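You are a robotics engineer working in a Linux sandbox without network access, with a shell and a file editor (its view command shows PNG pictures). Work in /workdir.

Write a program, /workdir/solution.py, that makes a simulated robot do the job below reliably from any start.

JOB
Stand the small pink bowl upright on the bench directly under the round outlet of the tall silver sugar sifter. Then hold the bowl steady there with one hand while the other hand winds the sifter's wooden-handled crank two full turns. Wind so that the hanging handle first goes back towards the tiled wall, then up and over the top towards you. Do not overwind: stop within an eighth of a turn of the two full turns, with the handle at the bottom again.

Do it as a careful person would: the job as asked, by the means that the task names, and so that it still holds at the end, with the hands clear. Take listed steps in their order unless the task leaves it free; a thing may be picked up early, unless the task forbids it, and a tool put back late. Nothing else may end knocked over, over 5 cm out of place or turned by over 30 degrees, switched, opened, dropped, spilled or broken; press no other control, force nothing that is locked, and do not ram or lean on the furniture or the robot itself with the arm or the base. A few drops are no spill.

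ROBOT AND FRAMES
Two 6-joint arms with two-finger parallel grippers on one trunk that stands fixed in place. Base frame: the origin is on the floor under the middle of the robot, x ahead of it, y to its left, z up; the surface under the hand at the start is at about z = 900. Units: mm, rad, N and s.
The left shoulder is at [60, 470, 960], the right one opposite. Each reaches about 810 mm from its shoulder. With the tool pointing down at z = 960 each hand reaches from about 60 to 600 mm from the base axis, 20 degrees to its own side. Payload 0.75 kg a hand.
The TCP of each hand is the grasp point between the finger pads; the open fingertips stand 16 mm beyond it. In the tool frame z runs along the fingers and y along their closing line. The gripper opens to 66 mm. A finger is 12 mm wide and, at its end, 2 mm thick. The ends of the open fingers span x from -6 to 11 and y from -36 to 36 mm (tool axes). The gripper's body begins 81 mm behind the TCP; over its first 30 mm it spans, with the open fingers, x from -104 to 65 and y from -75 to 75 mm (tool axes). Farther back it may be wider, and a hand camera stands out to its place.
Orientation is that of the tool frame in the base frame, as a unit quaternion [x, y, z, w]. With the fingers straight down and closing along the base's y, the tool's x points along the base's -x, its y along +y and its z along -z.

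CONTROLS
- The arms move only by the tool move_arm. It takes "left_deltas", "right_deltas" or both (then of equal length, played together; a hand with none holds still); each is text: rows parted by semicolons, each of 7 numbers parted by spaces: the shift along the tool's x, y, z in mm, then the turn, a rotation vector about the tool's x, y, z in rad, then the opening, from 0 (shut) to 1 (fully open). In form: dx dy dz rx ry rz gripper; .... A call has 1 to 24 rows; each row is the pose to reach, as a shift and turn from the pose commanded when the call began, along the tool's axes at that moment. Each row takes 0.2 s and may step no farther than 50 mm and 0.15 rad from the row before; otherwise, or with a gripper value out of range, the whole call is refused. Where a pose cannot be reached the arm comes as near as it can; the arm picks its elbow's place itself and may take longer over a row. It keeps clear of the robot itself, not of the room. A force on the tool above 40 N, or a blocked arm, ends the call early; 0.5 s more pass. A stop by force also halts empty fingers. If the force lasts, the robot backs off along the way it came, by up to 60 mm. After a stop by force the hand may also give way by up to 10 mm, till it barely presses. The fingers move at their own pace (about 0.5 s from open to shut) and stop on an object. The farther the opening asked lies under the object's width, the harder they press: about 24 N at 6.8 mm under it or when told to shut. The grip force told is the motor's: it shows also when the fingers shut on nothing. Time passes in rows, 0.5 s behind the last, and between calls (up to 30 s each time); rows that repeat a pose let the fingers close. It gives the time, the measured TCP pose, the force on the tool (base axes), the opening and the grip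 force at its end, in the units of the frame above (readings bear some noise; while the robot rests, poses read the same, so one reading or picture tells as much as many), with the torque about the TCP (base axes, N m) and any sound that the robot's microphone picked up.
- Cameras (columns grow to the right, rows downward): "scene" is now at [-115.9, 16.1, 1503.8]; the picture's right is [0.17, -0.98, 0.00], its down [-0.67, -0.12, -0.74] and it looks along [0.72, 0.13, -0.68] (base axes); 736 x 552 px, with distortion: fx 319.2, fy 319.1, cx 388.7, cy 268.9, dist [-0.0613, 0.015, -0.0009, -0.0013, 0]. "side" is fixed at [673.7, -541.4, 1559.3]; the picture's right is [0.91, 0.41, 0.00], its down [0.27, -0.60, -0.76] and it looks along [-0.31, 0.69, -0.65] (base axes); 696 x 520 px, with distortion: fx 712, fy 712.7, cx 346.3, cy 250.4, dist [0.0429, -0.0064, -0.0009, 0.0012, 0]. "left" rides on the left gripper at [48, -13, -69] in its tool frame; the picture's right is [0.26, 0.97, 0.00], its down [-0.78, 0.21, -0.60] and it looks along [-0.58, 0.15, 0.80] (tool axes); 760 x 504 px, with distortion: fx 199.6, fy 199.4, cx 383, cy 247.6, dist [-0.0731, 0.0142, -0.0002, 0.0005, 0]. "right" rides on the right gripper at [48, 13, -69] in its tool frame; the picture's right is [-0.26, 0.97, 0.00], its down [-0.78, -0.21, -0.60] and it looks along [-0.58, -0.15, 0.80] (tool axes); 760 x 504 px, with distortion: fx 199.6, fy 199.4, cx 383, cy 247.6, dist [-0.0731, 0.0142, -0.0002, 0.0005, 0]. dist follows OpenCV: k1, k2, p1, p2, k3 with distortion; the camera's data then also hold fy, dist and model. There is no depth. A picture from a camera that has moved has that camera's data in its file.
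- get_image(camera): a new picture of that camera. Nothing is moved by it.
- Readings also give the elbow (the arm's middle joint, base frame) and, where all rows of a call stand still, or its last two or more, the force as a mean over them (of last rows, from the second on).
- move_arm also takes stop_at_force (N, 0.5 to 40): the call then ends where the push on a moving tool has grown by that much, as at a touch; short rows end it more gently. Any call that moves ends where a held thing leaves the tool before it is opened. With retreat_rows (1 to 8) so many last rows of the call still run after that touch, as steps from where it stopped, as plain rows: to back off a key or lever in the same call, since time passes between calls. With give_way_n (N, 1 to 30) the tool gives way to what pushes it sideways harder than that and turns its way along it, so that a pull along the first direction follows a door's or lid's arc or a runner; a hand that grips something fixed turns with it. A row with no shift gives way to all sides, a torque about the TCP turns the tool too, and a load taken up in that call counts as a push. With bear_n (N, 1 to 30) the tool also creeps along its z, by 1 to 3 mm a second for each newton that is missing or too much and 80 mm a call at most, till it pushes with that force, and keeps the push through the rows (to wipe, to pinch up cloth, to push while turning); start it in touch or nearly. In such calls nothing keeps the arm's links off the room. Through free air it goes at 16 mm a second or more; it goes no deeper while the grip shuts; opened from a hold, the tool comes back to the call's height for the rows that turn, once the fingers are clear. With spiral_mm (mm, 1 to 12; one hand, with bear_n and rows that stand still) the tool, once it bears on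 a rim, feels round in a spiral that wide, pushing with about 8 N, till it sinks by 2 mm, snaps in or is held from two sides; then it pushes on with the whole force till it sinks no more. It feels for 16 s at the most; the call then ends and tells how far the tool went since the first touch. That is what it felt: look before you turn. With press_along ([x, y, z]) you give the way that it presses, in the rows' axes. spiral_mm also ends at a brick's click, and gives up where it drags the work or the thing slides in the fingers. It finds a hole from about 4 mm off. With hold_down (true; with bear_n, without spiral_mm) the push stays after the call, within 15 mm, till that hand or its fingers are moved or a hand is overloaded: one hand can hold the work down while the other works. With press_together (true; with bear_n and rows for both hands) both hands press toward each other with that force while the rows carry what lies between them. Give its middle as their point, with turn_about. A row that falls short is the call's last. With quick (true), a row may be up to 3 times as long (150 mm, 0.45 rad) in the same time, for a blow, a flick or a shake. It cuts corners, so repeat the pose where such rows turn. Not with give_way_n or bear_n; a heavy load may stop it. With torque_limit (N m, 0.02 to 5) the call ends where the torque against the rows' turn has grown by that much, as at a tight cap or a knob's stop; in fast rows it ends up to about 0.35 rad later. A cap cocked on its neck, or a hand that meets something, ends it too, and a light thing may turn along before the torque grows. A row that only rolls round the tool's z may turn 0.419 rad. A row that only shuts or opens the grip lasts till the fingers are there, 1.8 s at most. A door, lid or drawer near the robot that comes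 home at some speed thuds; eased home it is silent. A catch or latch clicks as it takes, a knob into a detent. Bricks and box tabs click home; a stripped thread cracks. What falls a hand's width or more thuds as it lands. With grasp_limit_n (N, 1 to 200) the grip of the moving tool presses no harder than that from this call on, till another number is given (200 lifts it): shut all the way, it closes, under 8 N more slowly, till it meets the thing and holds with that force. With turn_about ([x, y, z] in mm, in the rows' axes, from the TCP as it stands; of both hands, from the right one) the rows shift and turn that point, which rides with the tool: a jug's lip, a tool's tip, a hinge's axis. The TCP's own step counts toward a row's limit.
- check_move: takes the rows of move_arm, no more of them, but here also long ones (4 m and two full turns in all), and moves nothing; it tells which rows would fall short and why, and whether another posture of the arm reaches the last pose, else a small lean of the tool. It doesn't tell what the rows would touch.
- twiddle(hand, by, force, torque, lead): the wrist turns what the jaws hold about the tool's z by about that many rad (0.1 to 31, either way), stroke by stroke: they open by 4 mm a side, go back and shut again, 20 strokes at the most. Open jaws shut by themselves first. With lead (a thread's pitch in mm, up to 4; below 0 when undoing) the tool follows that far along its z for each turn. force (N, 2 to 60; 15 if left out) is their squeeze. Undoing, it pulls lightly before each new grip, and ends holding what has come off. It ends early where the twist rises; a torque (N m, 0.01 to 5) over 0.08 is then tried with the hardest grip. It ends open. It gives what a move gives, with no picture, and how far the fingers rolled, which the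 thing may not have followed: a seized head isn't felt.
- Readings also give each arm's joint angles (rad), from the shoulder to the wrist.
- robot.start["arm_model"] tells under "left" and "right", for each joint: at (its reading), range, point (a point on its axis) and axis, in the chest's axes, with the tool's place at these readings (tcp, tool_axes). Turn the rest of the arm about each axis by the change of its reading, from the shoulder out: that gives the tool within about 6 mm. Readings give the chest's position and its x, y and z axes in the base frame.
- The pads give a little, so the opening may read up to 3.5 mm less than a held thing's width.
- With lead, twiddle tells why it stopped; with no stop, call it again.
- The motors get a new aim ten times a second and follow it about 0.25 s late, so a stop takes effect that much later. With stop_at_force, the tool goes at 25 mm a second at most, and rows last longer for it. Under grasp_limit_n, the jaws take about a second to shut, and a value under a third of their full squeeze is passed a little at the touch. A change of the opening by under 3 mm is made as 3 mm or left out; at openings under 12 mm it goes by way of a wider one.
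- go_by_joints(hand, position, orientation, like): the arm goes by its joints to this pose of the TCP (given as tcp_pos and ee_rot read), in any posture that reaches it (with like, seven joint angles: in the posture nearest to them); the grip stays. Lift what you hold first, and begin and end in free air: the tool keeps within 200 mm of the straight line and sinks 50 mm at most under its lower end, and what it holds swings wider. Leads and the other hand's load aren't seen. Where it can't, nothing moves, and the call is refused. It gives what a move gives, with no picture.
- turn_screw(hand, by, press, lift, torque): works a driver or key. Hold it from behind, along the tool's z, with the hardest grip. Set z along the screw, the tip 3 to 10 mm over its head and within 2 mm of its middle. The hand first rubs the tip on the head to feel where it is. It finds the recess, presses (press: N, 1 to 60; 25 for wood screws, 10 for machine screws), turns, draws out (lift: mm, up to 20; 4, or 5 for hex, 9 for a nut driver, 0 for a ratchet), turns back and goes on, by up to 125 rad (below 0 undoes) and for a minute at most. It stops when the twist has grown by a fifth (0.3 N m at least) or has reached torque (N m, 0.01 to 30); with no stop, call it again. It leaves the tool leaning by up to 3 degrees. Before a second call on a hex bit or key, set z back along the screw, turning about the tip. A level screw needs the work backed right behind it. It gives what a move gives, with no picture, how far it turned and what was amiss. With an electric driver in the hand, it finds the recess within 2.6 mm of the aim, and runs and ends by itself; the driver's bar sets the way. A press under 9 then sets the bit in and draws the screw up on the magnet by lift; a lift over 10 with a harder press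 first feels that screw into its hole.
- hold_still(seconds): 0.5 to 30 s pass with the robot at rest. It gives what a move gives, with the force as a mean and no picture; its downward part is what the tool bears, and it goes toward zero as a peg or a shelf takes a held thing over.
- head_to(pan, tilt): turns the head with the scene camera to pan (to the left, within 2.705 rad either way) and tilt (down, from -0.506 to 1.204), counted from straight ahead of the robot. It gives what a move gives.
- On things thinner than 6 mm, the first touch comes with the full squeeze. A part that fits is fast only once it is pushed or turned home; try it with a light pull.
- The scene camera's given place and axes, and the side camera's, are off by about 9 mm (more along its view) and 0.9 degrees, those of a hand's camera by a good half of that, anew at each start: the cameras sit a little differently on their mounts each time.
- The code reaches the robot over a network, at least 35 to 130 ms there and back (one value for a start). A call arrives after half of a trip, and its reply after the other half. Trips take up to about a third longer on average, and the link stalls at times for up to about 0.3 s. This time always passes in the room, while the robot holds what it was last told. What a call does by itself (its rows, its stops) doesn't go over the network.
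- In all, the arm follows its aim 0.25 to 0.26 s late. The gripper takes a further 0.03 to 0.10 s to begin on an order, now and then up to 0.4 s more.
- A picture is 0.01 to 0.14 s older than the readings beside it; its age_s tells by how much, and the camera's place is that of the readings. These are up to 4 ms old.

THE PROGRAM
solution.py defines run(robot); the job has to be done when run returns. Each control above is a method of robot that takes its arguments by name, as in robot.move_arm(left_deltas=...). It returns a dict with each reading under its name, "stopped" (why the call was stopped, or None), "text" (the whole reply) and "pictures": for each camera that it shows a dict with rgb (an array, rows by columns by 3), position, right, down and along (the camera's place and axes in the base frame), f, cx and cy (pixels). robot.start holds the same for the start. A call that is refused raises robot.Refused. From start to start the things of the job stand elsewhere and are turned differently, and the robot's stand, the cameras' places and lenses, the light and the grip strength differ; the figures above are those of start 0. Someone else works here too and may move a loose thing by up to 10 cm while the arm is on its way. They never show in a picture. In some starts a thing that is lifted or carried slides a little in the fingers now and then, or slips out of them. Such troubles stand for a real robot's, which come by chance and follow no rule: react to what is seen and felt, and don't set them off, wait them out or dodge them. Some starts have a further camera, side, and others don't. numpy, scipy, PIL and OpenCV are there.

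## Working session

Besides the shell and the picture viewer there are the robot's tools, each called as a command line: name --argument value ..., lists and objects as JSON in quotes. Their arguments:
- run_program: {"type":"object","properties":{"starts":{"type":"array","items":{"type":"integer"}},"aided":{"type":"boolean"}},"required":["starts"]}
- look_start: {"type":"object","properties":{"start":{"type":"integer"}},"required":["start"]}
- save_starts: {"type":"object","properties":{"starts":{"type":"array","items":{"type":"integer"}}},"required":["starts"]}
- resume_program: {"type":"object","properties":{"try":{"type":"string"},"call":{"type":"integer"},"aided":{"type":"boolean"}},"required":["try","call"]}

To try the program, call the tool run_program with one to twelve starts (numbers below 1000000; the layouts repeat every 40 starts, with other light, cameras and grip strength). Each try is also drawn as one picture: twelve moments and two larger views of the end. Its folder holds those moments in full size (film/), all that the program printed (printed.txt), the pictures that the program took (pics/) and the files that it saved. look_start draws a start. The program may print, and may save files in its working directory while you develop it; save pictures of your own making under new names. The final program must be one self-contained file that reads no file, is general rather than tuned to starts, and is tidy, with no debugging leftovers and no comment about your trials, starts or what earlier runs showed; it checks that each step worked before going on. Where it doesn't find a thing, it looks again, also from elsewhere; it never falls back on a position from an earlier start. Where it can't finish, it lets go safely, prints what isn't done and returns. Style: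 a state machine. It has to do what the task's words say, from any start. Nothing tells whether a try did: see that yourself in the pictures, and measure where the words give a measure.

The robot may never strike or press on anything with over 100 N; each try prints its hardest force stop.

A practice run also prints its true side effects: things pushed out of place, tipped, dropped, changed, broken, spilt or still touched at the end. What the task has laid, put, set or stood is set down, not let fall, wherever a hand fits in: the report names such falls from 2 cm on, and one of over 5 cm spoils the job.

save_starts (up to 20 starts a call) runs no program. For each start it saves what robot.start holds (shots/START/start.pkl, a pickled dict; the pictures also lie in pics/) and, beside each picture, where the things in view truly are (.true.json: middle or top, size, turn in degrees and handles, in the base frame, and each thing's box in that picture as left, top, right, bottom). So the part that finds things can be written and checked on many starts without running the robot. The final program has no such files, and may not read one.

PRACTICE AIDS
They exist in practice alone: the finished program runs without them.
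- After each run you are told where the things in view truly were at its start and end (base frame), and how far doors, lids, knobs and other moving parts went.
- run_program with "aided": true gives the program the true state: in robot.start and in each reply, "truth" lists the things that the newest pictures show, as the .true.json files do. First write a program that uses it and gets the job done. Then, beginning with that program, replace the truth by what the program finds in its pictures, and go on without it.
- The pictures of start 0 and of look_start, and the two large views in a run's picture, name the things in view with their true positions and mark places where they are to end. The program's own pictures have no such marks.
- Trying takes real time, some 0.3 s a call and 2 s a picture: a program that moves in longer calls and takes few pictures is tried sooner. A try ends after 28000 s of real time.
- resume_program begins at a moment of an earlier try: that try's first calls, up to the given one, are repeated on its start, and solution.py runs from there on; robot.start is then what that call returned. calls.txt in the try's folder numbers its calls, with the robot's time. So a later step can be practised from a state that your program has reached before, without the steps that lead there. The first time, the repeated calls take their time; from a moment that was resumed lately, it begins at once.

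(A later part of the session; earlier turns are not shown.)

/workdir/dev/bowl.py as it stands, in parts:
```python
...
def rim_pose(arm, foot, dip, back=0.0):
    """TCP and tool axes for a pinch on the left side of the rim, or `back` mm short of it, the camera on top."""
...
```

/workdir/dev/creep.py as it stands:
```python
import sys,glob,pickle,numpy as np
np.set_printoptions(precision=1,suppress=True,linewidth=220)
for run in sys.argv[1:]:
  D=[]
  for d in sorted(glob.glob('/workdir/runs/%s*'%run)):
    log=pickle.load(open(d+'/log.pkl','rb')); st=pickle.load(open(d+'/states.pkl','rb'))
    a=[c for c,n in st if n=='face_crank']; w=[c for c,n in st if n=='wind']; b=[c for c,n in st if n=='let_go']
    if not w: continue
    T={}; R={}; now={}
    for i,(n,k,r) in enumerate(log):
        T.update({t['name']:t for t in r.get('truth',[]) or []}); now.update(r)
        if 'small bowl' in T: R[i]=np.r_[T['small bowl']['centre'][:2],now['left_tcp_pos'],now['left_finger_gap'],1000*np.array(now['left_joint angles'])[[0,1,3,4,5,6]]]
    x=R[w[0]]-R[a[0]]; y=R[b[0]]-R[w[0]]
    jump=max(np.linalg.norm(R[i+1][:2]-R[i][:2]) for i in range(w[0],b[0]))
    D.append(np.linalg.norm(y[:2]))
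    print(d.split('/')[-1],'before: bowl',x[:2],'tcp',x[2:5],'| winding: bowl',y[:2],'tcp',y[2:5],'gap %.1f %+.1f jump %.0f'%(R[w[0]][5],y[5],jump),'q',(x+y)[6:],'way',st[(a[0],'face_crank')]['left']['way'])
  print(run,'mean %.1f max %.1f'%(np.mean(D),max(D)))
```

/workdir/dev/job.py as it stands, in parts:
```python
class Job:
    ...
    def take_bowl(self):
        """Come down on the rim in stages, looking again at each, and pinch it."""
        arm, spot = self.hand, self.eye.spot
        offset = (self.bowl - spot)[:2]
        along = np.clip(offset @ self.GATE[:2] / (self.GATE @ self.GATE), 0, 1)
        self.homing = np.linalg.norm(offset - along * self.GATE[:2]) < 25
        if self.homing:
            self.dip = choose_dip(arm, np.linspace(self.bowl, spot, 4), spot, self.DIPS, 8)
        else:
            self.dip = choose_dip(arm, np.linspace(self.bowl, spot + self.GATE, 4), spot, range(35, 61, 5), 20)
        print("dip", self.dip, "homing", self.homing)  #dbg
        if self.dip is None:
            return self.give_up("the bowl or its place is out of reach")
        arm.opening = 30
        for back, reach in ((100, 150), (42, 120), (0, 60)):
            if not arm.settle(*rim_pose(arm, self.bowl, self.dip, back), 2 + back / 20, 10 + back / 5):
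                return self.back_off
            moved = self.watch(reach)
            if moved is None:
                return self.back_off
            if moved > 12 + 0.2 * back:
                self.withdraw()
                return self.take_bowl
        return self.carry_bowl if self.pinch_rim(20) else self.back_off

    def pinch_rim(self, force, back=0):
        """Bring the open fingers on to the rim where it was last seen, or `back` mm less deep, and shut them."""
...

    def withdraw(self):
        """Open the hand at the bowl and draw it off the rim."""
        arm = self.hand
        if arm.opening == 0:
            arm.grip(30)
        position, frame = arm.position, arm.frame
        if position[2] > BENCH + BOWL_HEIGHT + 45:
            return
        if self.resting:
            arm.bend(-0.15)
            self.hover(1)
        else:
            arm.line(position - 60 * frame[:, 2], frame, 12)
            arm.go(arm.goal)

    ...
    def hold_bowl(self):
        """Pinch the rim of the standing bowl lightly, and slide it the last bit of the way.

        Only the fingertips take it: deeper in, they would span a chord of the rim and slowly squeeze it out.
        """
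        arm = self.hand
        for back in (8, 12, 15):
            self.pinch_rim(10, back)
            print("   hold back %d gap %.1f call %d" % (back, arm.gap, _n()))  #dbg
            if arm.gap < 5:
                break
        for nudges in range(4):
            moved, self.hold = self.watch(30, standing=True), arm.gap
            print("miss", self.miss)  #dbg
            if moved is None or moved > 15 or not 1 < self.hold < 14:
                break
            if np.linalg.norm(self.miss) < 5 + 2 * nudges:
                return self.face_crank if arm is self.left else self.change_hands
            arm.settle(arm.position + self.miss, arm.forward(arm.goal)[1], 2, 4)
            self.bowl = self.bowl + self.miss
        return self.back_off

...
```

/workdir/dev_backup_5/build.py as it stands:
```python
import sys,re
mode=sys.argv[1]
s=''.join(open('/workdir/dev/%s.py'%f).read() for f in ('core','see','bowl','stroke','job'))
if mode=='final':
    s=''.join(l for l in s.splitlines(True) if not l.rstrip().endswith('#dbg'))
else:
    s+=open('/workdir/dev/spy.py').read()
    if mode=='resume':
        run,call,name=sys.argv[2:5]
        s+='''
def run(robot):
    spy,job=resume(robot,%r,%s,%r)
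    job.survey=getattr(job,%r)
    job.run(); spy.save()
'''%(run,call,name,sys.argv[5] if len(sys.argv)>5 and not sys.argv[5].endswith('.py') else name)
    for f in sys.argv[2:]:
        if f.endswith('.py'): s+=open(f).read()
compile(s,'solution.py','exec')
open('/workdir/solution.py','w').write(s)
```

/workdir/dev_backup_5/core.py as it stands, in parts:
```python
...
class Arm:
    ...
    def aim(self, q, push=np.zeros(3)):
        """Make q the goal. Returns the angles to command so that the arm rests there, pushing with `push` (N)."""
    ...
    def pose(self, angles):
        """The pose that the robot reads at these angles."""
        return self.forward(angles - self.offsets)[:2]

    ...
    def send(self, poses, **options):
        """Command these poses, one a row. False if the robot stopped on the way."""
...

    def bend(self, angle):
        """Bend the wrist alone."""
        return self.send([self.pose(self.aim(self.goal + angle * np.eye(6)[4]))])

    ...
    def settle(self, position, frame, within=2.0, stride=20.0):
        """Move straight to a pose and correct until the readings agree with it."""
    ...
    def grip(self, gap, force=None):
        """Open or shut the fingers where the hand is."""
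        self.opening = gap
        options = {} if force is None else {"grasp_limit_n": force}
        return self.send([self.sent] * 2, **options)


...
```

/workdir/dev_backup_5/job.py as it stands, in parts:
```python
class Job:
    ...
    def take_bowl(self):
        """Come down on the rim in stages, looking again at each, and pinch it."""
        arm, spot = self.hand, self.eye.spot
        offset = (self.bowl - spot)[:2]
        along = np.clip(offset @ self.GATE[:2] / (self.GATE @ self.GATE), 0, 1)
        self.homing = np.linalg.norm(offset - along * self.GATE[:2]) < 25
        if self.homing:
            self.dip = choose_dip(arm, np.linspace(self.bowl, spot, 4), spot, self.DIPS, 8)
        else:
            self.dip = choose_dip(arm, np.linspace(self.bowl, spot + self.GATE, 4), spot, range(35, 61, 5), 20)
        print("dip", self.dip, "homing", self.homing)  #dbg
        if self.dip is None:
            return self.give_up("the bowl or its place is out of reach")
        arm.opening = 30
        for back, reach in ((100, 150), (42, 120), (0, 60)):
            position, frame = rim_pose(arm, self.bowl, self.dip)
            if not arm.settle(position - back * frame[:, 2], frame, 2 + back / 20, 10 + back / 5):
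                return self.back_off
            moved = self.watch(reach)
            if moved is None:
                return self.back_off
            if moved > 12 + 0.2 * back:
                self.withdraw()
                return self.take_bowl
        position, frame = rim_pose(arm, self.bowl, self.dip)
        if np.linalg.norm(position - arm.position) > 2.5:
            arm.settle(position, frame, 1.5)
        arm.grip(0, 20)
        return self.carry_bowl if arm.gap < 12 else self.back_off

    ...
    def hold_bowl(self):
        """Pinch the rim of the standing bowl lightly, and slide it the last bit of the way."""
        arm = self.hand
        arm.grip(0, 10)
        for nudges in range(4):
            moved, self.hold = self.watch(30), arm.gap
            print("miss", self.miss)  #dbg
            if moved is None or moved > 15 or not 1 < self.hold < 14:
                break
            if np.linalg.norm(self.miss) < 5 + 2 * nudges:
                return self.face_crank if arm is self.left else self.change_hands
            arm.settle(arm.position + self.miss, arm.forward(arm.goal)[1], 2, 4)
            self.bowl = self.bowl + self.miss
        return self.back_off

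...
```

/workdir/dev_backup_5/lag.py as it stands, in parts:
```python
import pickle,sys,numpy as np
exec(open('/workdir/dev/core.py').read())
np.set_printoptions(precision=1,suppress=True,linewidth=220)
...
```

```bash
cd /workdir && python - <<'E'
s=open('dev/job.py').read()
a=s.index("        return self.carry_bowl if self.pinch_rim(20)"); b=s.index("    def withdraw")
s=s[:a]+'''        position, frame = rim_pose(arm, self.bowl, self.dip)
        if np.linalg.norm(position - arm.position) > 2.5:
            arm.settle(position, frame, 1.5)
        arm.grip(0, 20)
        return self.carry_bowl if 1 < arm.gap < 12 else self.back_off

'''+s[b:]
a=s.index('        """Pinch the rim of the standing bowl lightly'); b=s.index("        for nudges in range(4):")
s=s[:a]+'''        """Pinch the rim of the standing bowl lightly, and slide it the last bit of the way."""
        arm = self.hand
        arm.grip(0, 10)
'''+s[b:]
old='''        for nudges in range(4):
'''
s=s.replace(old,old+"            arm.stay()\n")
open('dev/job.py','w').write(s)
s=open('dev/core.py').read()
old='''    def bend(self, angle):'''
s=s.replace(old,'''    def stay(self):
        """Keep the hand where it is, without the lead that would let the joints creep on."""
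        self.goal, self.way, self.trim = self.angles, np.zeros(6), np.zeros(3)
        return self.send([self.pose(self.aim(self.goal))])

'''+old)
open('dev/core.py','w').write(s)
E
diff dev_backup_5/job.py dev/job.py; python dev/build.py dev
```

```text
50c50
<     def see_bowl(self, view, spots, least=0.22):
---
>     def see_bowl(self, view, spots, least=0.22, play=1.0):
52c52
<         foot, axes, clearness, pink = search_bowl(view, spots)
---
>         foot, axes, clearness, pink = search_bowl(view, spots, play)
59,60c59,63
<     def watch(self, reach):
<         """Take a picture with the hand at the bowl. Returns how far it is from where it was thought, or None."""
---
>     def watch(self, reach, standing=False):
>         """Take a picture with the hand at the bowl. Returns how far it is from where it was thought, or None.
> 
>         Shut fingers hide half of the rim; to know that the bowl is `standing` on the bench makes up for that.
>         """
64c67,70
<         return np.linalg.norm(self.bowl - before) if self.see_bowl(view, spots) else None
---
>         if standing:
>             spots[:, 2] = self.eye.seen[2] + 0.5
>         found = self.see_bowl(view, spots, play=0.1 if standing else 1.0)
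>         return np.linalg.norm(self.bowl - before) if found else None
127,128c133
<             position, frame = rim_pose(arm, self.bowl, self.dip)
<             if not arm.settle(position - back * frame[:, 2], frame, 2 + back / 20, 10 + back / 5):
---
>             if not arm.settle(*rim_pose(arm, self.bowl, self.dip, back), 2 + back / 20, 10 + back / 5):
140c145
<         return self.carry_bowl if arm.gap < 12 else self.back_off
---
>         return self.carry_bowl if 1 < arm.gap < 12 else self.back_off
212c217,218
<             moved, self.hold = self.watch(30), arm.gap
---
>             arm.stay()
>             moved, self.hold = self.watch(30, standing=True), arm.gap
```

run_program --starts '[1003,1103,1076,1048,1027,1111,1043,1005]' --aided true

```text
start 1003: the program ran to its end; ended at 535 s after 383 calls; force stops 0; side effects: none; picture: runs/043_start1003/film.png
truly, at the start (base frame, mm): small bowl middle [605.0, 58.0, 928.0], turned 4.0 degrees; sugar sifter stand top [690.0, 70.0, 900.0], turned 180.0 degrees; sugar sifter crank middle [690.0, -15.0, 1033.0], turned to 0.0 degrees (shut 0.0, open 360.0); egg wash bowl middle [490.0, -150.0, 920.0], turned 180.0 degrees; plum pastry middle [469.0, 260.0, 915.0]; chilled pie in its tin middle [612.0, -150.0, 915.0], turned 180.0 degrees
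truly, at the end (base frame, mm): small bowl middle [691.0, 75.0, 928.0], turned 5.0 degrees; sugar sifter stand top [690.0, 70.0, 900.0], turned 180.0 degrees; sugar sifter crank middle [685.0, -15.0, 1033.0], turned to 715.5 degrees (shut 0.0, open 360.0); dough ball middle [810.0, -330.0, 919.0]; glazing brush middle [785.0, -160.0, 906.0], turned -90.0 degrees; plum pastry middle [469.0, 260.0, 915.0]; chilled pie in its tin middle [612.0, -150.0, 915.0], turned 180.0 degrees; dough ball middle [810.0, -450.0, 920.0]; poppy seed mill crank middle [690.0, 395.0, 1033.0], turned to 0.0 degrees (shut 0.0, open 360.0); baking tray middle [840.0, -450.0, 908.0], turned -90.0 degrees; rolling pin middle [630.0, -450.0, 928.0], turned -90.0 degrees; egg wash bowl middle [490.0, -150.0, 920.0], turned 180.0 degrees; dough ball middle [810.0, -570.0, 919.0]; small steel bowl middle [690.0, 480.0, 930.0], turned 180.0 degrees
truly, parts that move: sugar sifter crank turns from 0 (shut) to 360 (open) degrees: 0 at the start, -4 to 715.8 on the way, 715.5 at the end; poppy seed mill crank turns from 0 (shut) to 360 (open) degrees: 0 at the start, 0 to 0 on the way, 0 at the end; nozzle drawer slides from 0 (shut) to 370 (open) mm: 0 at the start, 0 to 0 on the way, 0 at the end

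start 1103: the program ran to its end; ended at 164 s after 114 calls; force stops 6, the hardest at 40 N; side effects: none; picture: runs/043_start1103/film.png
truly, at the start (base frame, mm): small bowl middle [552.0, 70.0, 928.0], turned 147.0 degrees; sugar sifter stand top [690.0, 70.0, 900.0], turned 180.0 degrees; sugar sifter crank middle [690.0, -15.0, 1033.0], turned to 0.0 degrees (shut 0.0, open 360.0); poppy seed tin lid middle [490.0, 620.0, 1010.0], turned -90.0 degrees; poppy seed tin middle [490.0, 620.0, 950.0], turned -90.0 degrees; bread roll middle [460.0, 900.0, 917.0]; egg wash bowl middle [490.0, -150.0, 920.0], turned 180.0 degrees; jam filler lever middle [658.0, 747.0, 1108.0], turned to -0.0 degrees (shut 0.0, open 45.0); chilled pie in its tin middle [612.0, -150.0, 915.0], turned 180.0 degrees
truly, at the end (base frame, mm): small bowl middle [739.0, 67.0, 928.0], turned -80.0 degrees; sugar sifter stand top [690.0, 70.0, 900.0], turned 180.0 degrees; sugar sifter crank middle [690.0, -15.0, 1033.0], turned to 0.0 degrees (shut 0.0, open 360.0); plum pastry middle [469.0, 260.0, 915.0]; egg wash bowl middle [490.0, -150.0, 920.0], turned 180.0 degrees; poppy seed mill crank middle [690.0, 395.0, 1033.0], turned to 0.0 degrees (shut 0.0, open 360.0); chilled pie in its tin middle [612.0, -150.0, 915.0], turned 180.0 degrees; rolling pin middle [630.0, -450.0, 928.0], turned -90.0 degrees; small steel bowl middle [690.0, 480.0, 930.0], turned 180.0 degrees; dough ball middle [810.0, -330.0, 919.0]; nozzle drawer middle [481.0, -350.0, 697.0], slid to 0.0 (shut 0.0, open 370.0); glazing brush middle [785.0, -160.0, 906.0], turned -90.0 degrees; dough ball middle [810.0, -450.0, 920.0]
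truly, parts that move: sugar sifter crank turns from 0 (shut) to 360 (open) degrees: 0 at the start, 0 to 0 on the way, 0 at the end; jam filler lever turns from 0 (shut) to 45 (open) degrees: -0 at the start, -0 to -0 on the way, -0 at the end; poppy seed mill crank turns from 0 (shut) to 360 (open) degrees: 0 at the start, 0 to 0 on the way, 0 at the end; nozzle drawer slides from 0 (shut) to 370 (open) mm: 0 at the start, 0 to 0 on the way, 0 at the end
Not done: the bowl or its place is out of reach. The crank has gone 0 of 720 degrees.

start 1076: the program ran to its end; ended at 276 s after 214 calls; force stops 0; side effects: none; picture: runs/043_start1076/film.png
truly, at the start (base frame, mm): small bowl middle [398.0, 13.0, 928.0], turned 59.0 degrees; sugar sifter stand top [640.0, 20.0, 900.0], turned 180.0 degrees; sugar sifter crank middle [640.0, -65.0, 1033.0], turned to 0.0 degrees (shut 0.0, open 360.0); egg wash bowl middle [440.0, -200.0, 920.0], turned 180.0 degrees; plum pastry middle [419.0, 210.0, 915.0]; chilled pie in its tin middle [562.0, -200.0, 915.0], turned 180.0 degrees
truly, at the end (base frame, mm): small bowl middle [639.0, 21.0, 928.0], turned 90.0 degrees; sugar sifter stand top [640.0, 20.0, 900.0], turned 180.0 degrees; sugar sifter crank middle [644.0, -65.0, 1033.0], turned to 723.7 degrees (shut 0.0, open 360.0); glazing brush middle [735.0, -210.0, 906.0], turned -90.0 degrees; dough ball middle [760.0, -380.0, 919.0]; chilled pie in its tin middle [562.0, -200.0, 915.0], turned 180.0 degrees; plum pastry middle [419.0, 210.0, 915.0]; dough ball middle [760.0, -500.0, 920.0]; poppy seed mill crank middle [640.0, 345.0, 1033.0], turned to 0.0 degrees (shut 0.0, open 360.0); baking tray middle [790.0, -500.0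, 908.0], turned -90.0 degrees; rolling pin middle [580.0, -500.0, 928.0], turned -90.0 degrees; egg wash bowl middle [440.0, -200.0, 920.0], turned 180.0 degrees; dough ball middle [760.0, -620.0, 919.0]; small steel bowl middle [640.0, 430.0, 930.0], turned 180.0 degrees; nozzle drawer middle [431.0, -400.0, 697.0], slid to 0.0 (shut 0.0, open 370.0)
truly, parts that move: sugar sifter crank turns from 0 (shut) to 360 (open) degrees: 0 at the start, -0.3 to 723.7 on the way, 723.7 at the end; poppy seed mill crank turns from 0 (shut) to 360 (open) degrees: 0 at the start, 0 to 0 on the way, 0 at the end; nozzle drawer slides from 0 (shut) to 370 (open) mm: 0 at the start, 0 to 0 on the way, 0 at the end

start 1048: the program ran to its end; ended at 374 s after 293 calls; force stops 1, the hardest at 47 N; side effects: none; picture: runs/043_start1048/film.png
truly, at the start (base frame, mm): small bowl middle [380.0, 189.0, 928.0], turned 65.0 degrees; sugar sifter stand top [640.0, 120.0, 900.0], turned 180.0 degrees; sugar sifter crank middle [640.0, 35.0, 1033.0], turned to 0.0 degrees (shut 0.0, open 360.0); egg wash bowl middle [440.0, -100.0, 920.0], turned 180.0 degrees; plum pastry middle [419.0, 310.0, 915.0]; chilled pie in its tin middle [562.0, -100.0, 915.0], turned 180.0 degrees; poppy seed mill crank middle [640.0, 445.0, 1033.0], turned to 0.0 degrees (shut 0.0, open 360.0)
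truly, at the end (base frame, mm): small bowl middle [642.0, 123.0, 928.0], turned 92.0 degrees; sugar sifter stand top [640.0, 120.0, 900.0], turned 180.0 degrees; sugar sifter crank middle [639.0, 35.0, 1033.0], turned to 719.3 degrees (shut 0.0, open 360.0); glazing brush middle [735.0, -110.0, 906.0], turned -90.0 degrees; dough ball middle [760.0, -280.0, 919.0]; plum pastry middle [419.0, 310.0, 915.0]; chilled pie in its tin middle [562.0, -100.0, 915.0], turned 180.0 degrees; dough ball middle [760.0, -400.0, 920.0]; baking tray middle [790.0, -400.0, 908.0], turned -90.0 degrees; poppy seed mill crank middle [640.0, 445.0, 1033.0], turned to 0.0 degrees (shut 0.0, open 360.0); rolling pin middle [580.0, -400.0, 928.0], turned -90.0 degrees; egg wash bowl middle [440.0, -100.0, 920.0], turned 180.0 degrees; dough ball middle [760.0, -520.0, 919.0]; small steel bowl middle [640.0, 530.0, 930.0], turned 180.0 degrees
truly, parts that move: sugar sifter crank turns from 0 (shut) to 360 (open) degrees: 0 at the start, 0 to 719.3 on the way, 719.3 at the end; poppy seed mill crank turns from 0 (shut) to 360 (open) degrees: 0 at the start, 0 to 0 on the way, 0 at the end; nozzle drawer slides from 0 (shut) to 370 (open) mm: 0 at the start, 0 to 0 on the way, 0 at the end

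start 1027: the program ran to its end; ended at 332 s after 259 calls; force stops 1, the hardest at 40 N; side effects: none; picture: runs/043_start1027/film.png
truly, at the start (base frame, mm): small bowl middle [432.0, 100.0, 928.0], turned 107.0 degrees; sugar sifter stand top [640.0, 120.0, 900.0], turned -180.0 degrees; sugar sifter crank middle [640.0, 35.0, 1033.0], turned to 0.0 degrees (shut 0.0, open 360.0); egg wash bowl middle [440.0, -100.0, 920.0], turned 180.0 degrees; plum pastry middle [419.0, 310.0, 915.0]; chilled pie in its tin middle [562.0, -100.0, 915.0], turned 180.0 degrees
truly, at the end (base frame, mm): small bowl middle [638.0, 124.0, 928.0], turned 141.0 degrees; sugar sifter stand top [640.0, 120.0, 900.0], turned -180.0 degrees; sugar sifter crank middle [638.0, 35.0, 1033.0], turned to 718.3 degrees (shut 0.0, open 360.0); dough ball middle [760.0, -280.0, 919.0]; glazing brush middle [735.0, -110.0, 906.0], turned -90.0 degrees; plum pastry middle [419.0, 310.0, 915.0]; chilled pie in its tin middle [562.0, -100.0, 915.0], turned 180.0 degrees; dough ball middle [760.0, -400.0, 920.0]; baking tray middle [790.0, -400.0, 908.0], turned -90.0 degrees; poppy seed mill crank middle [640.0, 445.0, 1033.0], turned to 0.0 degrees (shut 0.0, open 360.0); rolling pin middle [580.0, -400.0, 928.0], turned -90.0 degrees; egg wash bowl middle [440.0, -100.0, 920.0], turned 180.0 degrees; dough ball middle [760.0, -520.0, 919.0]; small steel bowl middle [640.0, 530.0, 930.0], turned 180.0 degrees
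truly, parts that move: sugar sifter crank turns from 0 (shut) to 360 (open) degrees: 0 at the start, -5.8 to 718.3 on the way, 718.3 at the end; poppy seed mill crank turns from 0 (shut) to 360 (open) degrees: 0 at the start, 0 to 0 on the way, 0 at the end; nozzle drawer slides from 0 (shut) to 370 (open) mm: 0 at the start, 0 to 0 on the way, 0 at the end

start 1111: the program ran to its end; ended at 310 s after 250 calls; force stops 0; side effects: none; picture: runs/043_start1111/film.png
truly, at the start (base frame, mm): small bowl middle [551.0, -87.0, 928.0], turned -33.0 degrees; sugar sifter stand top [640.0, -130.0, 900.0], turned 180.0 degrees; sugar sifter crank middle [640.0, -215.0, 1033.0], turned to 0.0 degrees (shut 0.0, open 360.0); poppy seed tin lid middle [440.0, 420.0, 1010.0], turned -90.0 degrees; poppy seed tin middle [440.0, 420.0, 950.0], turned -90.0 degrees; jam filler lever middle [608.0, 547.0, 1108.0], turned to -0.0 degrees (shut 0.0, open 45.0); egg wash bowl middle [440.0, -350.0, 920.0], turned 180.0 degrees; bread roll middle [410.0, 700.0, 917.0]; chilled pie in its tin middle [562.0, -350.0, 915.0], turned 180.0 degrees; small steel bowl middle [640.0, 280.0, 930.0], turned 180.0 degrees; poppy seed mill crank middle [640.0, 195.0, 1033.0], turned to 0.0 degrees (shut 0.0, open 360.0); plum pastry middle [419.0, 60.0, 915.0]
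truly, at the end (base frame, mm): small bowl middle [641.0, -130.0, 928.0], turned -34.0 degrees; sugar sifter stand top [640.0, -130.0, 900.0], turned 180.0 degrees; sugar sifter crank middle [650.0, -215.0, 1034.0], turned to 728.3 degrees (shut 0.0, open 360.0); glazing brush middle [735.0, -360.0, 906.0], turned -90.0 degrees; dough ball middle [760.0, -530.0, 919.0]; chilled pie in its tin middle [562.0, -350.0, 915.0], turned 180.0 degrees; egg wash bowl middle [440.0, -350.0, 920.0], turned 180.0 degrees; rolling pin middle [580.0, -650.0, 928.0], turned -90.0 degrees; dough ball middle [760.0, -650.0, 920.0]; baking tray middle [790.0, -650.0, 908.0], turned -90.0 degrees; plum pastry middle [419.0, 60.0, 915.0]; dough ball middle [760.0, -770.0, 919.0]; poppy seed mill crank middle [640.0, 195.0, 1033.0], turned to 0.0 degrees (shut 0.0, open 360.0); nozzle drawer middle [431.0, -550.0, 697.0], slid to 0.0 (shut 0.0, open 370.0)
truly, parts that move: sugar sifter crank turns from 0 (shut) to 360 (open) degrees: 0 at the start, 0 to 728.3 on the way, 728.3 at the end; jam filler lever turns from 0 (shut) to 45 (open) degrees: -0 at the start, -0 to -0 on the way, -0 at the end; poppy seed mill crank turns from 0 (shut) to 360 (open) degrees: 0 at the start, 0 to 0 on the way, 0 at the end; nozzle drawer slides from 0 (shut) to 370 (open) mm: 0 at the start, 0 to 0 on the way, 0 at the end

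start 1043: the program ran to its end; ended at 512 s after 386 calls; force stops 1, the hardest at 40 N; side effects: none; picture: runs/043_start1043/film.png
truly, at the start (base frame, mm): small bowl middle [605.0, 58.0, 928.0], turned 4.0 degrees; sugar sifter stand top [690.0, 70.0, 900.0], turned -180.0 degrees; sugar sifter crank middle [690.0, -15.0, 1033.0], turned to 0.0 degrees (shut 0.0, open 360.0); egg wash bowl middle [490.0, -150.0, 920.0], turned 180.0 degrees; plum pastry middle [469.0, 260.0, 915.0]; chilled pie in its tin middle [612.0, -150.0, 915.0], turned 180.0 degrees
truly, at the end (base frame, mm): small bowl middle [685.0, 79.0, 928.0], turned 6.0 degrees; sugar sifter stand top [690.0, 70.0, 900.0], turned -180.0 degrees; sugar sifter crank middle [691.0, -15.0, 1033.0], turned to 720.5 degrees (shut 0.0, open 360.0); dough ball middle [810.0, -330.0, 919.0]; glazing brush middle [785.0, -160.0, 906.0], turned -90.0 degrees; plum pastry middle [469.0, 260.0, 915.0]; chilled pie in its tin middle [612.0, -150.0, 915.0], turned 180.0 degrees; dough ball middle [810.0, -450.0, 920.0]; poppy seed mill crank middle [690.0, 395.0, 1033.0], turned to 0.0 degrees (shut 0.0, open 360.0); baking tray middle [840.0, -450.0, 908.0], turned -90.0 degrees; rolling pin middle [630.0, -450.0, 928.0], turned -90.0 degrees; egg wash bowl middle [490.0, -150.0, 920.0], turned 180.0 degrees; dough ball middle [810.0, -570.0, 919.0]; small steel bowl middle [690.0, 480.0, 930.0], turned 180.0 degrees
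truly, parts that move: sugar sifter crank turns from 0 (shut) to 360 (open) degrees: 0 at the start, -3.2 to 720.5 on the way, 720.5 at the end; poppy seed mill crank turns from 0 (shut) to 360 (open) degrees: 0 at the start, 0 to 0 on the way, 0 at the end; nozzle drawer slides from 0 (shut) to 370 (open) mm: 0 at the start, 0 to 0 on the way, 0 at the end

start 1005: the program ran to its end; ended at 232 s after 177 calls; force stops 0; side effects: none; picture: runs/043_start1005/film.png
truly, at the start (base frame, mm): small bowl middle [491.0, 74.0, 928.0], turned -132.0 degrees; sugar sifter stand top [590.0, 20.0, 900.0], turned 180.0 degrees; sugar sifter crank middle [590.0, -65.0, 1033.0], turned to 0.0 degrees (shut 0.0, open 360.0); plum pastry middle [369.0, 210.0, 915.0]; egg wash bowl middle [390.0, -200.0, 920.0], turned 180.0 degrees; chilled pie in its tin middle [512.0, -200.0, 915.0], turned 180.0 degrees; poppy seed mill crank middle [590.0, 345.0, 1033.0], turned to 0.0 degrees (shut 0.0, open 360.0)
truly, at the end (base frame, mm): small bowl middle [591.0, 18.0, 928.0], turned -136.0 degrees; sugar sifter stand top [590.0, 20.0, 900.0], turned 180.0 degrees; sugar sifter crank middle [592.0, -65.0, 1033.0], turned to 722.0 degrees (shut 0.0, open 360.0); glazing brush middle [685.0, -210.0, 906.0], turned -90.0 degrees; dough ball middle [710.0, -380.0, 919.0]; chilled pie in its tin middle [512.0, -200.0, 915.0], turned 180.0 degrees; plum pastry middle [369.0, 210.0, 915.0]; poppy seed mill crank middle [590.0, 345.0, 1033.0], turned to 0.0 degrees (shut 0.0, open 360.0); dough ball middle [710.0, -500.0, 920.0]; baking tray middle [740.0, -500.0, 908.0], turned -90.0 degrees; rolling pin middle [530.0, -500.0, 928.0], turned -90.0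 degrees; egg wash bowl middle [390.0, -200.0, 920.0], turned 180.0 degrees; small steel bowl middle [590.0, 430.0, 930.0], turned 180.0 degrees; dough ball middle [710.0, -620.0, 919.0]; nozzle drawer middle [381.0, -400.0, 697.0], slid to 0.0 (shut 0.0, open 370.0)
truly, parts that move: sugar sifter crank turns from 0 (shut) to 360 (open) degrees: 0 at the start, 0 to 722 on the way, 722 at the end; poppy seed mill crank turns from 0 (shut) to 360 (open) degrees: 0 at the start, 0 to 0 on the way, 0 at the end; nozzle drawer slides from 0 (shut) to 370 (open) mm: 0 at the start, 0 to 0 on the way, 0 at the end
```

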